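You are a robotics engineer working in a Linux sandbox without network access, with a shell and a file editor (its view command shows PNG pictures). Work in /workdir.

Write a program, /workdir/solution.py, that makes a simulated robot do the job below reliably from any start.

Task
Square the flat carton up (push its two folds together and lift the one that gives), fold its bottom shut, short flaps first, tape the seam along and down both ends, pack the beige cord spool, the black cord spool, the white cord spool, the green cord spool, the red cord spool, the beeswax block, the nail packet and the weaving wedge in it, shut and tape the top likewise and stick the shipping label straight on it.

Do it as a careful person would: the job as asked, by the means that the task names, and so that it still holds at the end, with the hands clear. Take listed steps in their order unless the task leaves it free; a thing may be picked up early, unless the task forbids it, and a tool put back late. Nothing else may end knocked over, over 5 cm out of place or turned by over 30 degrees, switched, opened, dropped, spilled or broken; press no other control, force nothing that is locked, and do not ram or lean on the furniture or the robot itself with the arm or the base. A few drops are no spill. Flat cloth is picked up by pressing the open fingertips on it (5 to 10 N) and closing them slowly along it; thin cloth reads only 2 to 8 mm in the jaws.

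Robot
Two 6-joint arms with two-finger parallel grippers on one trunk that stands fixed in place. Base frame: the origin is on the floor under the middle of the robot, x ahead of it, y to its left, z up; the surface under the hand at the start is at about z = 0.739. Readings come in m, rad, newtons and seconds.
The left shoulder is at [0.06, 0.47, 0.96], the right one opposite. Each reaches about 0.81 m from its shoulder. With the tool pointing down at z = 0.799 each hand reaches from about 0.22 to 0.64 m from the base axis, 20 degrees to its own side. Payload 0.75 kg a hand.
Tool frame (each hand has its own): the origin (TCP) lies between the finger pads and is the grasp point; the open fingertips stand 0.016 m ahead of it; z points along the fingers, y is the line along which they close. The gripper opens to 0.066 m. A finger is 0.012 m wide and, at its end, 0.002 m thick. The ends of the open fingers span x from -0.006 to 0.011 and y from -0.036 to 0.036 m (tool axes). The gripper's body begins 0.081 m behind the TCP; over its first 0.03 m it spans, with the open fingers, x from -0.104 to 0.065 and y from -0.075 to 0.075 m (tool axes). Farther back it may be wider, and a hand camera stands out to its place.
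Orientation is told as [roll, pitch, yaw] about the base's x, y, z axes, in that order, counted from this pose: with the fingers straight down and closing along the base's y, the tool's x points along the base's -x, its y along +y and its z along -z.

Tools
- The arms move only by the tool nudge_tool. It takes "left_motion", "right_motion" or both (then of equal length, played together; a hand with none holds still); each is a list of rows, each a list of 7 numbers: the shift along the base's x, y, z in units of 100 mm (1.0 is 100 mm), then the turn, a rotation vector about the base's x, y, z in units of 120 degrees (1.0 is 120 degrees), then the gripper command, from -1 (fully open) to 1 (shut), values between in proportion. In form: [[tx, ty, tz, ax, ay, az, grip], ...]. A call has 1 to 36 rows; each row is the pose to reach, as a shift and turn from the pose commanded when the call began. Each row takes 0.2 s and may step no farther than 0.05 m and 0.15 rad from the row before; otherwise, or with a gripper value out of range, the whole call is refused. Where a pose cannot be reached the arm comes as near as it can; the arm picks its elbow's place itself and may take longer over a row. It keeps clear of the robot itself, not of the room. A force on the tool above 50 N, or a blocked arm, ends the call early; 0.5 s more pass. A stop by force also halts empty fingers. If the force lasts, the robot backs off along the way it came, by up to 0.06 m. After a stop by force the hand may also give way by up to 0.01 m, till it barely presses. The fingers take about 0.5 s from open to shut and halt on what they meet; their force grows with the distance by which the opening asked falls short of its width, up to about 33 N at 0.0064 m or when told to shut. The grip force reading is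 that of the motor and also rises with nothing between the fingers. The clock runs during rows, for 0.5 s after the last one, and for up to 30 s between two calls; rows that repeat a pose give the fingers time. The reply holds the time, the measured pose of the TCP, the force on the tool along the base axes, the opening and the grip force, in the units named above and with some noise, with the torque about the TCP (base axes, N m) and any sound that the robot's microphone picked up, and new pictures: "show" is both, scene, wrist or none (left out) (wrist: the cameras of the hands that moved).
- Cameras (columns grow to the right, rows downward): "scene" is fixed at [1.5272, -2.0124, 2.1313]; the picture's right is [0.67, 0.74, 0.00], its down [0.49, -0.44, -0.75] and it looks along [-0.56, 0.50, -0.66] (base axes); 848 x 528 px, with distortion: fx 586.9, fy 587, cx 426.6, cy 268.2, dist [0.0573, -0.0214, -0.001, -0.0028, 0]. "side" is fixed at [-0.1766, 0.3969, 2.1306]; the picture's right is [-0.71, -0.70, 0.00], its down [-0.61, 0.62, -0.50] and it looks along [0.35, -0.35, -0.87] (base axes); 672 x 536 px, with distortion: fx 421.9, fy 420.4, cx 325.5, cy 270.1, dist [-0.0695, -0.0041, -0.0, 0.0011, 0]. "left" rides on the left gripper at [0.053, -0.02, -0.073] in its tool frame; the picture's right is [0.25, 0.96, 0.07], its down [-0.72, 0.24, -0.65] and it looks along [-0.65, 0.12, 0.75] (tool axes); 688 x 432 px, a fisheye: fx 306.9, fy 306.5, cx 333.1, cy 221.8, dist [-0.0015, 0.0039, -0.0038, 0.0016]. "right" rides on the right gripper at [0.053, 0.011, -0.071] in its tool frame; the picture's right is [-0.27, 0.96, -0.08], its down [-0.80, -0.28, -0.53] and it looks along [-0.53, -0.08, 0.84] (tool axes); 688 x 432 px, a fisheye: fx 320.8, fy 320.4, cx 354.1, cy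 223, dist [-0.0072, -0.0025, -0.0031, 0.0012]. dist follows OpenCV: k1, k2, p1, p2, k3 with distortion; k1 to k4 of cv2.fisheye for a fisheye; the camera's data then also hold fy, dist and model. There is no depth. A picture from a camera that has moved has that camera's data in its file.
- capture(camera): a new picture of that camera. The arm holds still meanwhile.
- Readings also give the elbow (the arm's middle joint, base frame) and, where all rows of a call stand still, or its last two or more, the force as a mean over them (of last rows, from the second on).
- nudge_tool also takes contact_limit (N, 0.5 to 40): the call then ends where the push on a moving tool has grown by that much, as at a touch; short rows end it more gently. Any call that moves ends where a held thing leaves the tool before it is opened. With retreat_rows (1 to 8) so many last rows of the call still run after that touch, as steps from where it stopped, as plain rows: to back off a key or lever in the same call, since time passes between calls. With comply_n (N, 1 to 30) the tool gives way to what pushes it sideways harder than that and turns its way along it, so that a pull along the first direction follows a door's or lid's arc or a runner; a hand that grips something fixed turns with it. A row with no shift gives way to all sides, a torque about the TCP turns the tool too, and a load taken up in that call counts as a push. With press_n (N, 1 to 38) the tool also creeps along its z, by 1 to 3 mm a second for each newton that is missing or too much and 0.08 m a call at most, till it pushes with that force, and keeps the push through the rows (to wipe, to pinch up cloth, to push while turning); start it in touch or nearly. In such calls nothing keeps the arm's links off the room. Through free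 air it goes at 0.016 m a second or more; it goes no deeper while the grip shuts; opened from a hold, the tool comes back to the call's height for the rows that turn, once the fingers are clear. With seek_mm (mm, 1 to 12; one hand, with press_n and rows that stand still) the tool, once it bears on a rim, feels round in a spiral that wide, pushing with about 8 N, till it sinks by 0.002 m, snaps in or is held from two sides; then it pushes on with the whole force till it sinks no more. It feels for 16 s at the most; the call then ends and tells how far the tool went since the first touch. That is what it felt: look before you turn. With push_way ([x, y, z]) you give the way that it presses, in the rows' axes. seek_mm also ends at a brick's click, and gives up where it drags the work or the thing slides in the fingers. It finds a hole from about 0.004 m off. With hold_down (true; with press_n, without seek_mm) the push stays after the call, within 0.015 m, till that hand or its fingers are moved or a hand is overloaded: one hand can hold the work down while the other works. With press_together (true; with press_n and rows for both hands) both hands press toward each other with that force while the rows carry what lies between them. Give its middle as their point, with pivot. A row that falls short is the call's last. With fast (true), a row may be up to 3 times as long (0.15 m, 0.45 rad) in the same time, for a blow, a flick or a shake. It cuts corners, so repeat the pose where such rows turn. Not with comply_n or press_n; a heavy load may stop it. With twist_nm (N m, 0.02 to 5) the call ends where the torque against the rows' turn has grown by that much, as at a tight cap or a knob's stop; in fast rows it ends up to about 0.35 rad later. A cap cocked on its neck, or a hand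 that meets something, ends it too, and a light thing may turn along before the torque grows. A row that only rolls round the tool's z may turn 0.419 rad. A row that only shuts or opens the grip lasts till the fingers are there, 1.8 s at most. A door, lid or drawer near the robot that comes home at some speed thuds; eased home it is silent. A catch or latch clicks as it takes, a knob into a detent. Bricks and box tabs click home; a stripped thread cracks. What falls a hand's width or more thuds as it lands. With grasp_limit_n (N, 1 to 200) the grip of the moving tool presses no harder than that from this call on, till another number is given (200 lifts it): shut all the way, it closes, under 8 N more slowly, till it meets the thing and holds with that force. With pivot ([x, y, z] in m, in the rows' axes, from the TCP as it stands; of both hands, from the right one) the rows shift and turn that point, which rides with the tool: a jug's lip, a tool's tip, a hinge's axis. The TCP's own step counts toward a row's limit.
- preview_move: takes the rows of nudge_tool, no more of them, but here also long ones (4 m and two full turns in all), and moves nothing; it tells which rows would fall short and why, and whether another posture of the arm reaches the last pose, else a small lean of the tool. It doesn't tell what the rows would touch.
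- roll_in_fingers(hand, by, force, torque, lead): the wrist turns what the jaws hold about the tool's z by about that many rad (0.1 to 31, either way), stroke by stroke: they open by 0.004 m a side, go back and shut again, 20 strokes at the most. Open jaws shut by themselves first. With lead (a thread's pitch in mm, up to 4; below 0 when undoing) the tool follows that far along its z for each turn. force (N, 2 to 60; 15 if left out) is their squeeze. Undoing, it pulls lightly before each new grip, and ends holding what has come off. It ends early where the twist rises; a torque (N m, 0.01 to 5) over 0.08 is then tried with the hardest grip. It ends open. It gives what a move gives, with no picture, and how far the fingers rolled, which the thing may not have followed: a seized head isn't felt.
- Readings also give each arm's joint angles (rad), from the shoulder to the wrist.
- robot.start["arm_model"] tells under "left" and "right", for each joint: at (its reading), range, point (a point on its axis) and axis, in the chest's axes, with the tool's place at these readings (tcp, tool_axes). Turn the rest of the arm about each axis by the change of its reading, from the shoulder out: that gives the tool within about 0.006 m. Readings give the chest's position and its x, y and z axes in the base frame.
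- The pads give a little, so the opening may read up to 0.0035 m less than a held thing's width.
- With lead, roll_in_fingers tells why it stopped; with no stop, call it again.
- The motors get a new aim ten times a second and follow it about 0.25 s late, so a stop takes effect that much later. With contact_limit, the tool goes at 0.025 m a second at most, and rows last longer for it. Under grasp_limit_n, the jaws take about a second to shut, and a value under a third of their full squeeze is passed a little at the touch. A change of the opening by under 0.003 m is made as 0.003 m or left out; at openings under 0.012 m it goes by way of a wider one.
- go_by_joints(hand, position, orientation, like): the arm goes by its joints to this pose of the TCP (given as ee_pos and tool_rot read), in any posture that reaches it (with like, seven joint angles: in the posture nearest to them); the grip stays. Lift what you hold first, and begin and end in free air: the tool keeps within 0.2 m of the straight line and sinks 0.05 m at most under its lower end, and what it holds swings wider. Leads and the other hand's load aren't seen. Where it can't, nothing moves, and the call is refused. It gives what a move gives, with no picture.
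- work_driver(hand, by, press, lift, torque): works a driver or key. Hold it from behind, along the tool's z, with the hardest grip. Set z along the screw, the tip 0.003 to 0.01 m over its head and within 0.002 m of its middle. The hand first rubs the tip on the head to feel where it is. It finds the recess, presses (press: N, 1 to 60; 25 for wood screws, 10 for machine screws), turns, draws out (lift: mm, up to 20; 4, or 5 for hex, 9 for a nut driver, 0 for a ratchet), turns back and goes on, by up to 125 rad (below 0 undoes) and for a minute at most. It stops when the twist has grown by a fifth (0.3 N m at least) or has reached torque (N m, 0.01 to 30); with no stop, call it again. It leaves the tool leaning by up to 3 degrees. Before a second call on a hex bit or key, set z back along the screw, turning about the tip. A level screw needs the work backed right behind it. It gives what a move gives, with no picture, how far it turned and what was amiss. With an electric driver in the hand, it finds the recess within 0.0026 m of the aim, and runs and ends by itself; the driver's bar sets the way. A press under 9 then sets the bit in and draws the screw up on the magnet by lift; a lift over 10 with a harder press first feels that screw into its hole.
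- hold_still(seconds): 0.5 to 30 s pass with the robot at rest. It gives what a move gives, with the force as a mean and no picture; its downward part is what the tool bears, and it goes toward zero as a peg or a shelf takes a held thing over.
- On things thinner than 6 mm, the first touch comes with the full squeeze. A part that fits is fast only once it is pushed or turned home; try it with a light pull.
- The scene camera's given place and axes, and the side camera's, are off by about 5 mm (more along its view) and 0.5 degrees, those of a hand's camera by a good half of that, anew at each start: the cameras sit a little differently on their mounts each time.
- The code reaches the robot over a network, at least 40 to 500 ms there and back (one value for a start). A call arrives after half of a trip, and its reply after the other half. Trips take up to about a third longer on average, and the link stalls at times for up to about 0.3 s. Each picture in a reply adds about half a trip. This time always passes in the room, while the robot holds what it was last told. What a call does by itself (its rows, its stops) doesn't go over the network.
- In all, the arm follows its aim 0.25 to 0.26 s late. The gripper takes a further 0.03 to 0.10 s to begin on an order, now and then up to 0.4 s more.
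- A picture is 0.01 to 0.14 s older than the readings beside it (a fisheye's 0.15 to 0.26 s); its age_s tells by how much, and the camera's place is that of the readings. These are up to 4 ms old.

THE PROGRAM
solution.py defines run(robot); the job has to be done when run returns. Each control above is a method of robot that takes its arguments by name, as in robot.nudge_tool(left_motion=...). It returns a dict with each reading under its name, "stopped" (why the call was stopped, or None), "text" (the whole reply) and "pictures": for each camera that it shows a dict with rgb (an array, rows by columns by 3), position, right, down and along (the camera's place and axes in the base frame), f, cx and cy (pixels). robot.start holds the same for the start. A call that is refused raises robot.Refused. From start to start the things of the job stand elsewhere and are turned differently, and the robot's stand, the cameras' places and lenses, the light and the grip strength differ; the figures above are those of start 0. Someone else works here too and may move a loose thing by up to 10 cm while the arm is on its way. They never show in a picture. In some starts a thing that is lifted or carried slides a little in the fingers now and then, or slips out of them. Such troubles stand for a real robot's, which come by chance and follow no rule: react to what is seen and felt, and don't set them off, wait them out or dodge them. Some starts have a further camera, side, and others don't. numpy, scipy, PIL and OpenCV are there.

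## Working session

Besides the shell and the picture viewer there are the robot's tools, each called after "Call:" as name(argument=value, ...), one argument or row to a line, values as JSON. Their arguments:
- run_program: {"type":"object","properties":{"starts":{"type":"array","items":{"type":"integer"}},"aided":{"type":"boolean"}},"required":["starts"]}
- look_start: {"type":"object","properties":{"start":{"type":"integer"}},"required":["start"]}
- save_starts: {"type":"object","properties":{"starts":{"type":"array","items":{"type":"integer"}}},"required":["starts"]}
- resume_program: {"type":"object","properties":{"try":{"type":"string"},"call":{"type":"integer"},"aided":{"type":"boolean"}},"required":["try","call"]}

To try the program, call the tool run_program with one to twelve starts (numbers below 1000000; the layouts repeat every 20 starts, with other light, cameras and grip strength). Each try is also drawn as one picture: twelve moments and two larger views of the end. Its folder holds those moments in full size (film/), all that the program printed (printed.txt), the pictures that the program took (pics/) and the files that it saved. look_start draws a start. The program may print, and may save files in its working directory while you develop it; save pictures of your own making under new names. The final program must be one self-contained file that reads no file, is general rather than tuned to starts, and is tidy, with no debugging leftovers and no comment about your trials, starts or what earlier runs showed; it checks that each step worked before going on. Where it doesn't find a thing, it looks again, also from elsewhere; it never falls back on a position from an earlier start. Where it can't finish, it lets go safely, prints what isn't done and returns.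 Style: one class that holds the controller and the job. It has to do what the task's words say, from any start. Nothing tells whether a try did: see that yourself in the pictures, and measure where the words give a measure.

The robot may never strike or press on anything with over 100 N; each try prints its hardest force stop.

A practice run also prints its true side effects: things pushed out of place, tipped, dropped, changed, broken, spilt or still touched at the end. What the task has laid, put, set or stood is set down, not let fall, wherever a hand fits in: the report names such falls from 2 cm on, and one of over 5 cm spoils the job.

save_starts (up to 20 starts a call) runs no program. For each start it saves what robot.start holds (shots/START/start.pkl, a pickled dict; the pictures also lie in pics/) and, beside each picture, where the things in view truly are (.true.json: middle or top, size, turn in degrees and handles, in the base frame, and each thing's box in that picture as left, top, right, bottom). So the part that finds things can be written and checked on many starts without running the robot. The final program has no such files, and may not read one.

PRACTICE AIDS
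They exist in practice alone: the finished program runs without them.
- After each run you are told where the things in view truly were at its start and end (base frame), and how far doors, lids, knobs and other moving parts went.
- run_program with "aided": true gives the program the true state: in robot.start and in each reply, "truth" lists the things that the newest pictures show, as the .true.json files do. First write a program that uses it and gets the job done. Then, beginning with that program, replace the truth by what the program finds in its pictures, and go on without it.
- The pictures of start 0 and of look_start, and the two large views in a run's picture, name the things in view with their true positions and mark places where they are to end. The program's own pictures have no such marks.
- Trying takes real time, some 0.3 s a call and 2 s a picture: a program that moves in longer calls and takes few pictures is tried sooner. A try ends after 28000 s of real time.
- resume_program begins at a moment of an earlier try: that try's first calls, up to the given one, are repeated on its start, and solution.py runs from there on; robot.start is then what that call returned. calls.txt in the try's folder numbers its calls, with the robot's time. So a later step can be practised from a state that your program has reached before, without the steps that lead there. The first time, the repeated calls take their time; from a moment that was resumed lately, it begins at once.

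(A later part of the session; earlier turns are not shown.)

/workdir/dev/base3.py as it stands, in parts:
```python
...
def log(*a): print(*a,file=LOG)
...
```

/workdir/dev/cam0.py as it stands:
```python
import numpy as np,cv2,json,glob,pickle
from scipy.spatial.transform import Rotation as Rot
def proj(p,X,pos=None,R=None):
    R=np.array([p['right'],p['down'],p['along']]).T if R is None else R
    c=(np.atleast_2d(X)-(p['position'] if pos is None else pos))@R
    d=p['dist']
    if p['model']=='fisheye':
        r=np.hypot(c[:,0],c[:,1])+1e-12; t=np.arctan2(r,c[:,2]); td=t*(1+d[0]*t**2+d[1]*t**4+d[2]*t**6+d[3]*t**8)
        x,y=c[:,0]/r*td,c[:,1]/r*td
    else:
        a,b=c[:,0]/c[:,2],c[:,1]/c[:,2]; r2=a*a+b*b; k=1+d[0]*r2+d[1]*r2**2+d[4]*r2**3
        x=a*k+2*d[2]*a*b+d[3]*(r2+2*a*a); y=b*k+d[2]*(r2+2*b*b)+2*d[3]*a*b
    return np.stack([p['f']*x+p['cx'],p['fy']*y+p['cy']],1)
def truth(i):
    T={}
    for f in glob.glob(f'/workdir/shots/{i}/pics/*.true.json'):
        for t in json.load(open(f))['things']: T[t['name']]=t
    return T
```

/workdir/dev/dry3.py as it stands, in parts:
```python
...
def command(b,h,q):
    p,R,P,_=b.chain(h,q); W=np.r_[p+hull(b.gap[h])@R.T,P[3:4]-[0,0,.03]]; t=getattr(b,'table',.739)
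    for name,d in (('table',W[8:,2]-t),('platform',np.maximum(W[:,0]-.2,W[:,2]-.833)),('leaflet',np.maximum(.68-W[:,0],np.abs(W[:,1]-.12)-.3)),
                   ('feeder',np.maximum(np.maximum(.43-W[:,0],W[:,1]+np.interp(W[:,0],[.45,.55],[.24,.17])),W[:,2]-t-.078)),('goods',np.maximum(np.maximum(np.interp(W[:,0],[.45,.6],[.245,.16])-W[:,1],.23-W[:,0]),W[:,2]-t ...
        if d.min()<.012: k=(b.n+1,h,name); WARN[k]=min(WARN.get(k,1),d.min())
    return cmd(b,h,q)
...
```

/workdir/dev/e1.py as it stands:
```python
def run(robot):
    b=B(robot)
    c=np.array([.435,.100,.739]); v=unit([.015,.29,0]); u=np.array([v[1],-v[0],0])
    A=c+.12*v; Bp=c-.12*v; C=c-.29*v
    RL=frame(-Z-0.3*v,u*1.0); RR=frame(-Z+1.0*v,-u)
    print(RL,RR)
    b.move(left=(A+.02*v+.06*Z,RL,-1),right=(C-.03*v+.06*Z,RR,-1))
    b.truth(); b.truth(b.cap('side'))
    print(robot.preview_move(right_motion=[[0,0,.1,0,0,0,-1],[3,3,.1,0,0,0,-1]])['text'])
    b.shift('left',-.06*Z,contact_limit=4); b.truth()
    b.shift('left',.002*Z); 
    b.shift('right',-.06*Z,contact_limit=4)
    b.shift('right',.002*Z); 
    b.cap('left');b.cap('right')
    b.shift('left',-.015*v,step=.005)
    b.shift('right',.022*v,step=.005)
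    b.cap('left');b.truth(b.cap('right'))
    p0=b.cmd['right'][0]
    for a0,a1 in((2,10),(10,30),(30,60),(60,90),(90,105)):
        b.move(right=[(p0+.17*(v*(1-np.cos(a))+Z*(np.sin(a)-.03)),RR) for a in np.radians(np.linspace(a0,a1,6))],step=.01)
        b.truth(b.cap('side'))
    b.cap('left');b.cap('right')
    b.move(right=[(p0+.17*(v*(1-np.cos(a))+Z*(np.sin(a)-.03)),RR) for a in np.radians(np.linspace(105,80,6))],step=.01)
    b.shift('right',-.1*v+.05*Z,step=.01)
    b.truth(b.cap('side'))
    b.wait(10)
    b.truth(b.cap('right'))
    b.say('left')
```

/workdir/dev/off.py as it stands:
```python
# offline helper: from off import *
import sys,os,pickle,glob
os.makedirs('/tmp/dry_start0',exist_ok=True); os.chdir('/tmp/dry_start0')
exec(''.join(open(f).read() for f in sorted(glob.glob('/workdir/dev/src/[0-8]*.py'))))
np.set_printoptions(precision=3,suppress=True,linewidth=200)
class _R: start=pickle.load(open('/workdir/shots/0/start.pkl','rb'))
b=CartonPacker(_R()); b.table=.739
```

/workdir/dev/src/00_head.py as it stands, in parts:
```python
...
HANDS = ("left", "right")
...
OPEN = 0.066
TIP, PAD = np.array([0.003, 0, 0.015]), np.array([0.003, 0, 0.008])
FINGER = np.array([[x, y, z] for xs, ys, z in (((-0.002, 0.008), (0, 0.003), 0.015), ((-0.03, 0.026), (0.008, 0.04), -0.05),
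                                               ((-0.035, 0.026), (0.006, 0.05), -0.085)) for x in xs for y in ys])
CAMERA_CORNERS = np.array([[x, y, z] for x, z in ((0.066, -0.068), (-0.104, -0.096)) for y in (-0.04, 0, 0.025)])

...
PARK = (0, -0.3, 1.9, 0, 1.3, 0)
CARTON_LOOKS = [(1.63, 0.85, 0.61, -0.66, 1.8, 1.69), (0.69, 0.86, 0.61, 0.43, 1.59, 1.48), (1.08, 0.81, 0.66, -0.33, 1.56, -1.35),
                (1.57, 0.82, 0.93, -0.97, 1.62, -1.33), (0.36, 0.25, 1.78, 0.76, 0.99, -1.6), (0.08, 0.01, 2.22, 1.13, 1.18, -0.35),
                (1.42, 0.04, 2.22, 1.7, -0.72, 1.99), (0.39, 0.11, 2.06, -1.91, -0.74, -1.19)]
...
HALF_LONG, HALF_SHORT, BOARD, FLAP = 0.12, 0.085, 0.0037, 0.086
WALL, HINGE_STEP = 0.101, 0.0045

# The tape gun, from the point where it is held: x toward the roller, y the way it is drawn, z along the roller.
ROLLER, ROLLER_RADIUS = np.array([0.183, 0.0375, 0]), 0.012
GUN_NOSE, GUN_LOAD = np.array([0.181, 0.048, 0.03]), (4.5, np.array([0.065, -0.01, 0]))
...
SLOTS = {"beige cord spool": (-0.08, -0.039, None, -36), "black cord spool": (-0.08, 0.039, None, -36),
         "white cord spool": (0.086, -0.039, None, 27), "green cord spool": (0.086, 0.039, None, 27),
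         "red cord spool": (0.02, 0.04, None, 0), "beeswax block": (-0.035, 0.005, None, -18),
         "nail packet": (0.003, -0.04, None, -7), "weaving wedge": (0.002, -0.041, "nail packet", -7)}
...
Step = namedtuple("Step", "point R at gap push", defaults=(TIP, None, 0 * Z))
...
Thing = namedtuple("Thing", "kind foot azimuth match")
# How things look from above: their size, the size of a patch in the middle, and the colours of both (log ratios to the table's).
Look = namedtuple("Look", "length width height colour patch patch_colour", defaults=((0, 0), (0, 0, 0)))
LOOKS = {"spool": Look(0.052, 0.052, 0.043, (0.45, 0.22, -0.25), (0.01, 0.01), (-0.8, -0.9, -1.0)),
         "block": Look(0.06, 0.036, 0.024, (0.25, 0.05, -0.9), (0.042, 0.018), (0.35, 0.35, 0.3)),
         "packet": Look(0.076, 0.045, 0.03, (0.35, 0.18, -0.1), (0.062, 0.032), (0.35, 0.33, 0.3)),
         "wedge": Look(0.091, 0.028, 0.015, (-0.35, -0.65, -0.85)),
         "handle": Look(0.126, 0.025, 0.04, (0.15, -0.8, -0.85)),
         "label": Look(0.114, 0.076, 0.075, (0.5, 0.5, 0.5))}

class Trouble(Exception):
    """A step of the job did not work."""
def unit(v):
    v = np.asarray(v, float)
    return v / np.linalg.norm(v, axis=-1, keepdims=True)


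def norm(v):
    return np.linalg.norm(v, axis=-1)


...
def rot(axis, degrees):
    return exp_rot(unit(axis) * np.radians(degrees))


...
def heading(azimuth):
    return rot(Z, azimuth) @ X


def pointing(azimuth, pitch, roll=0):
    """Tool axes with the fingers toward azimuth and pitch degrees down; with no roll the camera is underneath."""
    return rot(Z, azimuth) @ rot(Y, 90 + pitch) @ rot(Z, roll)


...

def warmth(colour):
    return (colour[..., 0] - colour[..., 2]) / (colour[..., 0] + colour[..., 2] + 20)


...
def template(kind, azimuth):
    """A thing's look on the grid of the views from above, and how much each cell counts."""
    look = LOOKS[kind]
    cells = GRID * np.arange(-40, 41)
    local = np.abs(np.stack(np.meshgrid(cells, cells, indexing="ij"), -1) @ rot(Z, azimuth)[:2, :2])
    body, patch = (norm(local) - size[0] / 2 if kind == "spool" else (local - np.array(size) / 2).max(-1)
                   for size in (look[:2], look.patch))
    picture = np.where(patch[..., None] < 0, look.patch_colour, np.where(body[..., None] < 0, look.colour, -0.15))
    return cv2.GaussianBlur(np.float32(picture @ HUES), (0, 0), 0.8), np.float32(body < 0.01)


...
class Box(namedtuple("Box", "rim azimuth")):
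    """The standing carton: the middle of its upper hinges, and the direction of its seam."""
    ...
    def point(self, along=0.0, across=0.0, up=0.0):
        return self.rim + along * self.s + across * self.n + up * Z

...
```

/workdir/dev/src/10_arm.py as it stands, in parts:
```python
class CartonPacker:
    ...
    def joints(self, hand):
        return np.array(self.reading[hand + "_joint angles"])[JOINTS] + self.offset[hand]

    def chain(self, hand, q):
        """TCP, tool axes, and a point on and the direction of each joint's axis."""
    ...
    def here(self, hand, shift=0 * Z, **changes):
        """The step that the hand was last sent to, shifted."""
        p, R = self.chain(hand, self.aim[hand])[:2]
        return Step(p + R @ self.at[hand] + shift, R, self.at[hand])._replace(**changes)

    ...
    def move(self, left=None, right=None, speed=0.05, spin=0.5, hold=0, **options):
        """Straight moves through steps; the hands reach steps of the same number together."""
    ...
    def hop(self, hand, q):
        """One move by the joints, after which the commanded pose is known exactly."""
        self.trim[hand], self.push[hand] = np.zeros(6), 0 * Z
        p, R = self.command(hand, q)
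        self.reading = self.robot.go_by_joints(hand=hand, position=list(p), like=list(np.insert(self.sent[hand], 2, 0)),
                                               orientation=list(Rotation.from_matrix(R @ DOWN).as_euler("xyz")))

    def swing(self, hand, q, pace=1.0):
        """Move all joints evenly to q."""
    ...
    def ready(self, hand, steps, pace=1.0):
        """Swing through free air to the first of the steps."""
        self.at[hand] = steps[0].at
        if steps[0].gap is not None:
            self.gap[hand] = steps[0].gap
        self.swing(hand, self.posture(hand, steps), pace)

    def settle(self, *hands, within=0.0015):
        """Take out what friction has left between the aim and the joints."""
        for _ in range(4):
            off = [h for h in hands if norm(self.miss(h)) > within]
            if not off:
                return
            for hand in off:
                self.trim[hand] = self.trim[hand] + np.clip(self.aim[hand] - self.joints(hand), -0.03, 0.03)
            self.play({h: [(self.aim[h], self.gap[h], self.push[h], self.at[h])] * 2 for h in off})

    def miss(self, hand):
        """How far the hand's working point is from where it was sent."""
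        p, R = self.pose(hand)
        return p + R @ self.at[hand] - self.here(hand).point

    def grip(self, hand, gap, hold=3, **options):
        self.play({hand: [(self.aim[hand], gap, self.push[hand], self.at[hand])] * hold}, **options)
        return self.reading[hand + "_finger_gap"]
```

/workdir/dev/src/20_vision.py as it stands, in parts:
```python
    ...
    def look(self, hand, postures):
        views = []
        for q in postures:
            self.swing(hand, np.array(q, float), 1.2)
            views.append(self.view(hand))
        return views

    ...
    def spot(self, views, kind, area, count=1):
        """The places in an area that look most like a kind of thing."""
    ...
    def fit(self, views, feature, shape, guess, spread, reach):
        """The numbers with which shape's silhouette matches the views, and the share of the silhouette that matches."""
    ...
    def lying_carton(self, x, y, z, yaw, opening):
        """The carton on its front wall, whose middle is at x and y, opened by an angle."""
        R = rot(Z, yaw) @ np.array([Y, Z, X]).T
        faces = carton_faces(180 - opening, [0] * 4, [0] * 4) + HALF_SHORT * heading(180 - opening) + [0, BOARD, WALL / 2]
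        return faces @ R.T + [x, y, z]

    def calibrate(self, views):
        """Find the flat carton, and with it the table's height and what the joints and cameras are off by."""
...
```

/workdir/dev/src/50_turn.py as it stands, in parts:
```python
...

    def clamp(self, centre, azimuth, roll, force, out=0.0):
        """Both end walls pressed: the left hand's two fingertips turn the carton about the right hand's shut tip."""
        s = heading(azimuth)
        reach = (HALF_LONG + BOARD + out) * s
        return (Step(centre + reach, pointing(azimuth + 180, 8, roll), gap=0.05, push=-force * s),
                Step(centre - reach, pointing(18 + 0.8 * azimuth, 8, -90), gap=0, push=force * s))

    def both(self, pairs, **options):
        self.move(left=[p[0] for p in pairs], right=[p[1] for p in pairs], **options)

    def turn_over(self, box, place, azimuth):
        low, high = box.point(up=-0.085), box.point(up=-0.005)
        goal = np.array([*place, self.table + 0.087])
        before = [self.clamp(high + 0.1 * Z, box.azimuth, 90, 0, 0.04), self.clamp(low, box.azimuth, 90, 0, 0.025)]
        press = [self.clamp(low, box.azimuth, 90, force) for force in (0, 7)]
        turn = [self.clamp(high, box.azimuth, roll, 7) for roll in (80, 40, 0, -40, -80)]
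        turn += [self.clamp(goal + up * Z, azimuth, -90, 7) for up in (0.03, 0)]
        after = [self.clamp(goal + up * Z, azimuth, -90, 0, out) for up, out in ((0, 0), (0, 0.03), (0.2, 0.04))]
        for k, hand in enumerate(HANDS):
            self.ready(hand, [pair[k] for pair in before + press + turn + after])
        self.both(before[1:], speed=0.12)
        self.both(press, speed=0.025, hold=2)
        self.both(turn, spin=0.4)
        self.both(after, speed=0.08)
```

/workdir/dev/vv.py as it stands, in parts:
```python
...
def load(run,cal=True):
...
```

```bash
cd /workdir; ls -d runs/0[23]*|tr '\n' ' '|sed 's/runs.//g;s/_start/:/g'; echo; for d in runs/034_start0 runs/024_start3 runs/024_start11; do echo $d; grep -h "TRUTH\|TEXT\|FAIL" $d/log.txt | cut -c1-130; done; grep -n "def tip" -A4 dev/base2.py
```

```text
020:0 021:0 022:0 023:0 024:0 024:11 024:3 025:0 026:0 027:0 028:0 029:0 030:0 031:0 032:0 033:0 033:11 033:3 034:0 035:0 036:0 037:0 038:0 039:0 
runs/034_start0
   TRUTH [0.427, 0.102, 0.741] -91.0 0 [0.382, 0.103, 0.828] -91.0 lW=2 bW=178
   TRUTH [0.427, 0.102, 0.741] -91.0 0 [0.382, 0.103, 0.828] -91.0 lW=2 bW=178
   TRUTH [0.417, 0.089, 0.741] -91.0 0 [0.373, 0.089, 0.828] -91.0 lW=29 bW=151
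   TRUTH [0.417, 0.089, 0.741] -91.0 0 [0.373, 0.089, 0.828] -91.0 lW=29 bW=151
   TRUTH [0.402, -0.016, 0.742] -89.0 1 [0.358, -0.018, 0.829] -89.0 lW=88 bW=92
   TRUTH [0.401, -0.05, 0.831] -91.0 48 [0.357, -0.115, 0.89] -91.0 lW=135 bW=45
   TRUTH [0.399, -0.02, 0.745] -90.0 2 [0.355, -0.023, 0.832] -90.0 lW=92 bW=88
   TRUTH [0.399, -0.023, 0.741] -91.0 0 [0.354, -0.023, 0.828] -91.0 lW=91 bW=89
   TRUTH [0.399, -0.023, 0.741] -91.0 0 [0.354, -0.023, 0.828] -91.0 lW=91 bW=89
   TRUTH [0.405, -0.018, 0.741] -91.0 0 [0.36, -0.017, 0.828] -91.0 lW=90 bW=90
   TRUTH [0.405, -0.018, 0.741] -91.0 0 [0.36, -0.017, 0.828] -91.0 lW=90 bW=90
   TRUTH [0.307, -0.06, 0.885] -63.0 90 [0.385, -0.022, 0.929] -63.0 lW=91 bW=89
   TRUTH [0.307, -0.06, 0.884] -63.0 90 [0.385, -0.022, 0.929] -63.0 lW=91 rW=91
   TRUTH [0.31, -0.061, 0.876] -63.0 90 [0.387, -0.022, 0.92] -63.0 lW=91 rW=91
   TRUTH [0.302, -0.055, 0.876] -63.0 90 [0.38, -0.015, 0.92] -63.0 lW=90 rW=90
   TRUTH [0.302, -0.055, 0.876] -63.0 90 [0.38, -0.015, 0.92] -63.0 lW=90 rW=90
   TRUTH [0.302, -0.055, 0.876] -63.0 90 [0.38, -0.015, 0.92] -63.0 rW=90 lW=90
   TRUTH [0.307, -0.062, 0.876] -63.0 90 [0.385, -0.023, 0.92] -63.0 rB=99 lB=99 rW=90
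   TRUTH [0.319, -0.082, 0.876] -66.0 90 [0.398, -0.047, 0.92] -66.0 rB=98 lB=114 rW=90 bW=90
   TRUTH [0.319, -0.082, 0.876] -66.0 90 [0.398, -0.047, 0.92] -66.0 rB=98 lB=114 bW=90
   TRUTH [0.319, -0.082, 0.876] -66.0 90 [0.398, -0.047, 0.92] -66.0 lB=114 bW=90 lW=90
   TRUTH [0.351, -0.062, 0.876] -56.0 90 [0.423, -0.014, 0.92] -56.0 fB=4 lB=111 rB=55 lW=88 bW=92
   TRUTH [0.351, -0.062, 0.876] -56.0 90 [0.423, -0.014, 0.92] -56.0 fB=4 lB=111 rB=55 lW=88 bW=92
   TRUTH [0.368, -0.046, 0.876] -57.0 90 [0.441, 0.0, 0.92] -57.0 fB=1 lB=70 rB=55 lW=88
   TRUTH [0.372, -0.042, 0.876] -58.0 90 [0.445, 0.003, 0.92] -58.0 fB=1 lB=69 rB=55 lW=88
   TRUTH [0.372, -0.042, 0.876] -58.0 90 [0.445, 0.003, 0.92] -58.0 fB=1 lB=69 rB=55 lW=88
   TRUTH [0.372, -0.042, 0.876] -58.0 90 [0.445, 0.003, 0.92] -58.0 fB=1 lB=69 rB=55
   TRUTH [0.367, -0.032, 0.876] -35.0 90 [0.417, 0.039, 0.92] -35.0 fB=-2 lB=83 rB=54 lW=88
   TRUTH [0.367, -0.032, 0.876] -35.0 90 [0.417, 0.039, 0.92] -35.0 fB=-2 lB=83 rB=54 lW=88
   TRUTH [0.367, -0.032, 0.876] -35.0 90 [0.417, 0.039, 0.92] -35.0 fB=-2 lB=84 rB=54 lW=88
   TRUTH [0.367, -0.032, 0.876] -35.0 90 [0.417, 0.039, 0.92] -35.0 fB=-2 lB=84 rB=54 lW=88
   TRUTH [0.367, -0.032, 0.876] -35.0 90 [0.417, 0.039, 0.92] -35.0 fB=-2 lB=84 rB=54 lW=88
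runs/024_start3
   TRUTH [0.459, 0.104, 0.744] -97.0 0 [0.415, 0.11, 0.831] -97.0 lW=2 bW=178
   TRUTH [0.46, 0.104, 0.744] -97.0 0 [0.415, 0.11, 0.831] -97.0 lW=2 bW=178
   TEXT: stopped in row 1 (left hand): the arm was blocked; the commanded pose is now the measured one
   TRUTH [0.46, 0.104, 0.744] -97.0 0 [0.416, 0.11, 0.831] -97.0 lW=2 bW=178
runs/024_start11
   TRUTH [0.446, 0.099, 0.739] -89.0 0 [0.402, 0.098, 0.826] -89.0 lW=2 bW=178
   TRUTH [0.448, 0.099, 0.739] -89.0 0 [0.403, 0.098, 0.826] -89.0 lW=2 bW=178
   TRUTH [0.43, 0.091, 0.739] -89.0 0 [0.385, 0.091, 0.825] -89.0 lW=29 bW=151
   TRUTH [0.43, 0.091, 0.739] -89.0 0 [0.385, 0.091, 0.825] -89.0 lW=29 bW=151
   TRUTH [0.403, -0.003, 0.74] -90.0 0 [0.358, -0.004, 0.826] -90.0 lW=88 bW=92
   TRUTH [0.408, -0.045, 0.83] -92.0 48 [0.363, -0.109, 0.888] -92.0 lW=135 bW=45
   TRUTH [0.408, -0.045, 0.83] -92.0 48 [0.363, -0.109, 0.888] -92.0 lW=135 bW=45
   TRUTH [0.4, -0.011, 0.739] -90.0 0 [0.355, -0.01, 0.825] -90.0 lW=91 bW=89
   TRUTH [0.4, -0.012, 0.739] -90.0 0 [0.355, -0.012, 0.825] -90.0 lW=84 bW=96
   TRUTH [0.4, -0.012, 0.739] -90.0 0 [0.356, -0.012, 0.825] -90.0 lW=84 bW=96
   TRUTH [0.4, -0.012, 0.739] -90.0 0 [0.356, -0.012, 0.825] -90.0 lW=84 bW=96
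   TRUTH [0.402, -0.012, 0.739] -89.0 0 [0.358, -0.013, 0.825] -89.0 lW=92 bW=88
   TRUTH [0.402, -0.012, 0.739] -89.0 0 [0.358, -0.012, 0.825] -89.0 lW=92 bW=88
   TRUTH [0.402, -0.012, 0.739] -89.0 0 [0.358, -0.012, 0.825] -89.0 lW=92 bW=88
   TRUTH [0.406, -0.006, 0.739] -90.0 0 [0.361, -0.007, 0.826] -90.0 lW=91 bW=89
   TRUTH [0.406, -0.006, 0.739] -90.0 0 [0.361, -0.007, 0.826] -90.0 lW=91 bW=89
   TRUTH [0.343, -0.081, 0.771] -68.0 15 [0.316, -0.116, 0.858] -68.0 lT=-1 lW=127 bT=4 bW=53
   TRUTH [0.343, -0.081, 0.771] -68.0 15 [0.316, -0.116, 0.858] -68.0 lT=-1 lW=127 bT=4 bW=53
   TRUTH [0.353, -0.105, 0.763] -68.0 11 [0.323, -0.134, 0.851] -68.0 lT=-2 lW=135 rT=-1 bW=45 bT=4
   TRUTH [0.398, -0.151, 0.739] -67.0 0 [0.357, -0.168, 0.826] -67.0 bT=2 lW=130 fT=1 rW=130
   TRUTH [0.398, -0.151, 0.739] -67.0 0 [0.357, -0.168, 0.826] -67.0 bT=2 lW=130 fT=1 rW=130
5:def tip(p,R,y=0,g=None,f=None):
6-    r=(p-R@[.003,y,.015],R)
7-    return r+(g,f) if f is not None else r if g is None else r+(g,)
8-STATE={}
9-class B:
```

```bash
cd /workdir && python3 - <<'P'
f='dev/src/00_head.py'; s=open(f).read()
a=s.index("CAMERA_CORNERS ="); e=s.index("\n",a)
s=s[:a]+'''BODY = np.array([*product((-0.035, 0.02), np.linspace(-0.075, 0.075, 7), (-0.081, -0.11)),
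                 *((x, y, z) for x, z in ((0.04, -0.068), (0.066, -0.068), (-0.104, -0.096)) for y in (-0.035, 0, 0.03))])'''+s[e:]
s=s.replace('''         "label": Look(0.114, 0.076, 0.075, (0.5, 0.5, 0.5))}''','''         "label": Look(0.114, 0.076, 0.075, (0.5, 0.5, 0.5)),
         "feeder": Look(0.12, 0.12, 0.075), "roll": Look(0.112, 0.112, 0.058)}
ROUND = ("spool", "roll")''').replace("defaults=((0, 0), (0, 0, 0))","defaults=(0, (0, 0), 0)").replace('if kind == "spool" else (local','if kind in ROUND else (local')
s=s.replace('''def warmth(''','''def hand_points(step):
    """Points all over the hand at a step."""
    finger = np.linspace(FINGER[:4], FINGER[4:8], 6).reshape(-1, 3) * [1, 0.7, 1] + step.gap / 2 * Y
    return step.point + (np.r_[finger, finger * [1, -1, 1], BODY] - step.at) @ step.R.T


def clearance(points, things):
    """How far the nearest of the points stays from the things; below zero if it is inside one."""
    least = 1.0
    for thing in things:
        length, width, height = LOOKS[thing.kind][:3]
        local = np.abs((points - thing.foot) @ rot(Z, thing.azimuth))
        beside = norm(local[:, :2]) - length / 2 if thing.kind in ROUND else (local[:, :2] - [length / 2, width / 2]).max(1)
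        least = min(least, np.maximum(beside, local[:, 2] - height - 0.002).min())
    return least


def warmth(''')
a=s.index("CARTON_LOOKS"); e=s.index("\n\n",a)
s=s[:e]+'''
TOOL_LOOKS = [(0.8, 0.6, 1.1, -0.8, 1.5, -1.4), (0.3, 0.3, 1.3, 0, 1.3, 0.3), (0.2, 0, 1.8, 0, 1.3, 0.2), (0.1, -0.2, 2, 0, 1.5, 0.1)]
GOODS_LOOKS = [(-0.7, -0.2, 2, 0.5, 1.2, -2.3), (0.6, 0.4, 1.2, -0.7, 1.4, -2.5), (0.3, -0.1, 1.8, 0, 1.45, 0.3),
               (0.3, -0.4, 2, 0.4, 1.4, 1.7), (-0.1, 0.2, 1.3, 0.6, 1.7, 1.3), (-0.1, -0.1, 1.6, 0.5, 1.3, 2.4)]
BOX_LOOKS = [(0.08, -0.2, 2.2, 1.13, 1.18, -0.35)]
TOOL_AREA, GOODS_AREA = ((0.25, 0.78), (-0.6, -0.16)), ((0.24, 0.73), (0.15, 0.62))'''+s[e:]
open(f,'w').write(s)
f='dev/src/20_vision.py'; s=open(f).read()
s+='''    def find_tools(self, views):
        """The label and the gun's handle, with the feeder and the roll of tape that belong to them."""
        label, handle = (self.spot(views, kind, TOOL_AREA)[0] for kind in ("label", "handle"))
        return [label, handle, label._replace(kind="feeder", foot=label.foot + 0.026 * heading(label.azimuth)),
                handle._replace(kind="roll", foot=handle.foot + rot(Z, handle.azimuth) @ [0.127, 0.023, 0])]

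    def find_goods(self, views, kinds):
        return [thing for kind in set(kinds) for thing in self.spot(views, kind, GOODS_AREA, kinds.count(kind))]

    def survey(self):
        views = {}
        for hand in HANDS:
            self.hop(hand, self.aim[hand])
        self.swing("left", np.array(PARK))
        for hand, further in (("right", TOOL_LOOKS), ("left", GOODS_LOOKS)):
            views[hand] = self.look(hand, CARTON_LOOKS), self.look(hand, further)
            self.swing(hand, np.array(PARK))
        self.flat, match = self.calibrate(views["left"][0] + views["right"][0]); log('cal', self.flat, match)
        self.aim = {h: self.aim[h] + self.offset[h] for h in HANDS}
        self.things = self.find_tools(views["right"][1]) + self.find_goods(views["left"][1], [name.split()[-1] for name in SLOTS])

'''
open(f,'w').write(s)
f='dev/src/50_turn.py'; s=open(f).read()
s=s.replace("def clamp(self, centre, azimuth, roll, force, out=0.0):","def clamp(self, centre, azimuth, roll, force, out=0.0, right_roll=-90):").replace("8, -90), gap=0, push","8, right_roll), gap=0, push")
open(f,'w').write(s)
P
cat > dev/src/30_open.py <<'P'
    # ------------------------------------------------------------------ squaring the carton up

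    def on_folds(self, left, right, yaw, tilts, force=0.0):
        """Both hands' shut fingertips on two points, leaning outward and pushing toward each other."""
        push = force * unit(right - left)
        return (Step(left, pointing(yaw - 90, 90 - tilts[0], 90), gap=0, push=push),
                Step(right, pointing(yaw + 90, 90 - tilts[1], 90), gap=0, push=-push))

    def beside_folds(self, flat, out=0.0, up=0.0):
        """The hands at the two folds of the flat carton, `out` from them."""
        middle, v = flat[:3] + up * Z, heading(flat[3] + 90)
        return self.on_folds(middle + (0.122 + out) * v + 0.003 * Z, middle - (0.292 + out) * v + 0.003 * Z, flat[3], (26, 28))

    def make_room(self):
        """Slide the flat carton under two fingertips to where the hands have most room at its folds."""
        def room(flat):
            points = [hand_points(step) for step in self.beside_folds(flat, 0.01)]
            points += [self.lying_carton(*pose, 2).reshape(-1, 3) for pose in np.linspace(flat, self.flat, 3)[:2]]
            return min(clearance(np.concatenate(points), self.things), 0.006) - np.abs(flat - wish) @ [0.04, 0.02, 0, 1e-4]

        def on_top(flat, up, force=0.0):
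            return [step._replace(push=-force * Z) for step in self.beside_folds(flat, -0.09, up)]

        wish = np.array([0.4, 0.085, self.table, 0])
        goal = max((np.array([x, y, self.table, share * self.flat[3]]) for x in np.arange(0.37, 0.44, 0.015)
                    for y in np.arange(0.04, 0.13, 0.015) for share in (0, 0.5, 1)), key=room); log('room', goal, room(goal))
        down = [on_top(self.flat, 0.1), on_top(self.flat, 0.02)]
        slide = [on_top(flat, 0.006, 6) for flat in (self.flat, goal)] + [on_top(goal, 0.02)]
        self.ready_both(down + slide)
        self.both(down, speed=0.12)
        self.both(slide, speed=0.03); self.dbg()
        self.both([on_top(goal, 0.15)], speed=0.15)
        self.flat = goal

    def find_flat(self):
        views = [view for hand in HANDS for view in self.look(hand, CARTON_LOOKS[5:6])]
        self.flat, match = self.fit(views, warmth, lambda x: self.lying_carton(*x, 2), self.flat, [0.1, 0.1, 0, 20], 60); log('flat', self.flat, match)

    def open_up(self, higher=0.0):
        """Push the folds together, lift the right one, and bend the walls past square so that they stay."""
        flat, end = self.flat, np.array([*TUBE_PLACE, self.table])
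        start = flat[:3] - 0.292 * heading(flat[3] + 90)

        def opened(angle, force, out=0.0):
            share = np.interp(angle, [14, 70], [0, 1])
            yaw, under = (1 - share) * flat[3], start + share * (end - start)
            wall, v = 2 * HALF_SHORT * heading(angle), heading(yaw + 90)
            return self.on_folds(under + (0.244 + wall[0] + out) * v + (0.003 + lift["left"]) * Z,
                                 under - out * v + (0.0027 + wall[1] + lift["right"] + higher) * Z, yaw,
                                 (np.interp(angle, [60, 90], [26, 41]), np.interp(angle, [30, 90], [28, 18])), force)

        def overbent(angle):
            left = end + 0.003 * Z + 0.002 * Y + 0.242 * rot(X, angle - 90) @ Y
            return self.on_folds(left, end + 0.1727 * Z, 0, (np.interp(angle, [90, 120], [42, 60]), np.interp(angle, [90, 130], [18, 45])), 1)

        down = [self.beside_folds(flat, 0.01, up) for up in (0.1, 0.015)]
        self.ready_both(down)
        self.both(down, speed=0.12)
        self.both([[step._replace(push=-3 * Z) for step in self.beside_folds(flat, 0.01, -0.003)]], speed=0.02, hold=1); self.dbg()
        lift = {h: self.miss(h)[2] - 0.001 for h in HANDS}
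        self.both([opened(2, 0, 0.008)]); self.dbg()
        self.settle("right"); self.dbg()
        self.both([opened(2, force) for force in (0, 5, 9)], speed=0.02, hold=1); self.dbg()
        self.both([opened(2, 21)], hold=1); self.dbg()
        shut = self.span()
        self.both([opened(*state) for state in ((6, 21), (10, 20), (14, 15), (20, 12), (30, 7))], speed=0.025); self.dbg(); log('span', shut, self.span())
        if not 0.007 < shut - self.span() < 0.03:
            self.both([opened(2, 7), opened(2, 0, 0.01)])
            raise Trouble("the carton did not open")
        self.both([opened(angle, 140 / angle) for angle in range(40, 91, 10)], speed=0.04); self.dbg()
        self.both([overbent(angle) for angle in (100, 110, 120, 130, 137)], speed=0.04); self.dbg()
        self.robot.hold_still(seconds=20)
        self.both([overbent(angle) for angle in range(130, 89, -10)], speed=0.04); self.dbg()

    def span(self):
        left, right = (self.here(h).point + self.miss(h) for h in HANDS)
        return norm(left - right)

    def stand_up(self):
        """Change over from the folds to the end walls, one hand after the other, and stand the tube bottom up."""
        corner = np.array([*TUBE_PLACE, self.table])
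        middle = corner + (HALF_LONG + 0.002) * Y

        def at_fold(tilt, gap, out=0.0, up=0.0):
            return Step(corner + (0.1727 + up) * Z - out * Y, pointing(90, 90 - tilt, 90), TIP + gap / 2 * Y, gap)

        def held(centre, roll, yaw, force=7.0, out=0.0):
            return self.clamp(centre + rot(Z, yaw) @ rot(Y, roll) @ (0.035 * Z), 90 + yaw, 90 - roll, force, out, 90)

        box = Box(np.array([*FOLDING_PLACE[0], self.table + WALL + FLAP]), FOLDING_PLACE[1])
        yaw, goal = box.azimuth - 90, box.point(up=-WALL / 2 - 0.001)
        self.move(right=[at_fold(15, gap) for gap in np.linspace(0, OPEN, 5)] + [at_fold(tilt, OPEN) for tilt in (30, 45, 60)]
                  + [at_fold(75, OPEN, 0, 0.004), at_fold(96, OPEN, 0.012, 0.004), at_fold(90, OPEN, 0.01, -0.015),
                     at_fold(84, 0, 0.01, -0.05)], speed=0.04); self.dbg()
        self.move(left=[self.here("left", [0, 0.02, 0.003]), self.here("left", [0, 0.03, 0.12]),
                        held(middle + 0.088 * Z, 0, 0, 0, 0.015)[0]._replace(gap=0)], speed=0.08)
        self.grip("left", 0.05)
        self.both([held(middle + 0.088 * Z, 0, 0, force) for force in (0, 7)], speed=0.03, hold=2); self.dbg()
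        self.both([held(middle + 0.12 * Z, 5, 0), held(middle + 0.17 * Z, 30, 0.2 * yaw), held(goal + 0.045 * Z, 60, 0.7 * yaw),
                   held(goal + 0.015 * Z, 90, yaw), held(goal, 90, yaw)], spin=0.35); self.dbg()
        self.both([held(goal, 90, yaw, 0, out) for out in (0, 0.03)] + [held(goal + 0.15 * Z, 90, yaw, 0, 0.06)], speed=0.08); self.dbg()
        return box

P
python3 - <<'P'
f='/workdir/dev/src/00_head.py'; s=open(f).read()
s=s.replace("\n# The tape gun, from","""
# Where the carton is worked on: the lying tube's right edge; then the standing carton's middle and the direction of its seam.
TUBE_PLACE = (0.39, -0.16)
FOLDING_PLACE, TAPING_PLACE, TURNING_PLACE, PACKING_PLACE = ((0.38, -0.02), 118), ((0.39, 0), 145), ((0.38, -0.01), 112), ((0.365, 0.055), 118)

# The tape gun, from""")
open(f,'w').write(s)
f='/workdir/dev/src/50_turn.py'; s=open(f).read()
a=s.index("    def both"); e=s.index("    def turn_over"); s=s[:a]+s[e:]
s=s.replace("""        for k, hand in enumerate(HANDS):
            self.ready(hand, [pair[k] for pair in before + press + turn + after])
""","        self.ready_both(before + press + turn + after)\n")
open(f,'w').write(s)
f='/workdir/dev/src/10_arm.py'; s=open(f).read()
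s=s.replace("    def settle(",'''    def ready_both(self, pairs):
        for k, hand in enumerate(HANDS):
            self.ready(hand, [pair[k] for pair in pairs])

    def both(self, pairs, **options):
        self.move(left=[pair[0] for pair in pairs], right=[pair[1] for pair in pairs], **options)

    def settle(''')
open(f,'w').write(s)
f='/workdir/dev/src/20_vision.py'; s=open(f).read()
s=s.replace("        views = []\n        for q in postures:","        views, self.gap[hand] = [], OPEN\n        for q in postures:")
open(f,'w').write(s)
P
cat > dev/mkobs.py <<'P'
import sys; sys.path.insert(0,'/workdir/dev')
from off import *
from cam0 import truth
O={}
for st in range(20):
    T=truth(st)
    for f in glob.glob(f'/workdir/runs/063_start{st}/log.pkl'):
        for c,o,r in pickle.load(open(f,'rb'))[0]: T.update({t['name']:t for t in r['truth']})
    z=T['flat carton']['foot_top_z'][0]; L=[]; F=lambda c:np.r_[c[:2],z]
    for n in SLOTS: L.append((n.split()[-1],F(T[n]['centre']),T[n]['yaw'],1))
    t=T['shipping label']; az=t['yaw']+90; L+=[('label',F(t['centre']),az,1),('feeder',F(t['centre'])+.026*heading(az),az,1)]
    t=T.get('red tape gun')
    if t: L+=[('handle',F(t['handles'][0]),t['yaw'],1),('roll',F(t['handles'][0])+rot(Z,t['yaw'])@[.127,.023,0],t['yaw'],1)]
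    O[st]=(np.r_[F(T['flat carton']['centre']),T['flat carton']['yaw']+90],L)
pickle.dump(O,open('/workdir/dev/obs.pkl','wb'))
P
python3 dev/mkobs.py
cat > dev/sim.py <<'P'
# kinematic dry run against the true obstacles of all layouts: from sim import *; b=make(st); ...; report()
import sys; sys.path.insert(0,'/workdir/dev')
import off
from off import *
O=pickle.load(open('/workdir/dev/obs.pkl','rb')); off.log=lambda *a:0; W={}
ALL=[Thing(*t)._replace(match=st) for st in O for t in O[st][1]]
class S(CartonPacker):
    def command(b,h,q):
        p,R=b.chain(h,q)[:2]; P=hand_points(Step(p,R,0*Z,b.gap[h])); f=sys._getframe()
        while f.f_code.co_name in('command','play','move','both','swing','ready','ready_both','look','grip','settle'): f=f.f_back
        D=[('table',P[48:,2].min()-b.table,''),('platform',np.maximum(P[:,0]-.2,P[:,2]-.833).min(),'')]
        if P[:,2].min()<b.table+.09 and b.check: P=P[P[:,2]<b.table+.09]; D+=[(t.kind,clearance(P,[t._replace(foot=np.r_[t.foot[:2],b.table])]),t.match) for t in b.obs if norm(P-t.foot).min()<.13]
        for n,d,st in D:
            k=(f.f_code.co_name,f.f_lineno-f.f_code.co_firstlineno,h[0],n)
            if d<b.margin and d<W.get(k,(1,))[0]: W[k]=(d,st)
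        return super().command(h,q)
    def dbg(b,*a): pass
    gun=cap=say=dbg
    def view(b,h): return None
def make(st,all=False):
    class R:
        start=off._R.start
        def nudge_tool(s,**k):
            o=dict(b.reading); o['text']=''; o['stopped']=None
            for h in HANDS: o[h+'_joint angles']=np.insert(b.aim[h],2,0)
            b.t+=.7+.2*len(k.get('left_motion',k.get('right_motion',[])))+k.get('seconds',0)
            return o
        hold_still=go_by_joints=nudge_tool
    b=S(R()); b.flat=O[st][0]; b.table=b.flat[2]; b.things=[Thing(*t)._replace(match=st) for t in O[st][1]]; b.obs=ALL if all else b.things; b.margin=.008; b.t=0; b.check=True
    b.aim={h:np.array(PARK,float) for h in HANDS}; return b
def report():
    for k,v in W.items(): print(*k,'%d'%(v[0]*1000),'st',v[1],end=' | ')
    print(); W.clear()
P
cat > /tmp/t.py <<'P'
import sys; sys.path.insert(0,'/workdir/dev')
from sim import *
for st in range(13):
    b=make(st); f=b.flat; b.margin=.004
    try: b.make_room(); [b.look(h,CARTON_LOOKS[5:6]) for h in HANDS]; b.open_up(); b.stand_up()
    except Trouble as e: print(e)
    print(st,f[[0,1,3]],b.flat[[0,1,3]],end=' '); report()
P
time python3 /tmp/t.py
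```

```text
0 [ 0.435  0.1   -3.   ] [ 0.4    0.085 -0.   ] stand_up 22 r label 1 st 0 | stand_up 22 r feeder 1 st 0 | 
1 [0.407 0.149 7.   ] [0.4   0.085 0.   ] 
2 [0.433 0.137 5.   ] [0.4   0.085 0.   ] stand_up 20 r label 2 st 2 | stand_up 22 r label 0 st 2 | 
3 [ 0.458  0.104 -7.   ] [ 0.4    0.055 -0.   ] open_up 31 l spool 0 st 3 | 
4 [  0.46    0.073 -18.   ] [ 0.4   0.07 -0.  ] 
5 [ 0.446  0.099 -3.   ] [ 0.4    0.085 -0.   ] stand_up 22 r feeder 1 st 5 | stand_up 22 r label 1 st 5 | 
6 [ 0.43  0.1  -8.  ] [ 0.37   0.085 -0.   ] stand_up 13 r label -3 st 6 | stand_up 19 r label -2 st 6 | stand_up 20 r label -2 st 6 | stand_up 20 r feeder 1 st 6 | stand_up 22 r feeder 1 st 6 | stand_up 22 r label 1 st 6 | 
7 [ 0.447  0.066 -6.   ] [ 0.4    0.085 -0.   ] 
8 [ 0.463  0.072 -4.   ] [ 0.4   0.07 -0.  ] open_up 31 l spool 3 st 8 | 
9 [0.423 0.137 5.   ] [0.4   0.085 0.   ] stand_up 20 r label 1 st 9 | stand_up 22 r label -2 st 9 | stand_up 22 r feeder 1 st 9 | 
10 [0.421 0.127 1.   ] [0.4   0.085 0.   ] stand_up 20 r label 1 st 10 | stand_up 20 r feeder 0 st 10 | stand_up 22 r label -2 st 10 | stand_up 22 r feeder -2 st 10 | 
11 [0.445 0.098 1.   ] [0.4   0.085 0.   ] stand_up 22 r label 1 st 11 | stand_up 22 r feeder 1 st 11 | 
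12 [ 0.425  0.087 -1.   ] [ 0.4    0.085 -0.   ] stand_up 22 r label 1 st 12 | stand_up 22 r feeder 1 st 12 | 
real	0m5.302s
user	0m5.402s
sys	0m0.056s
```

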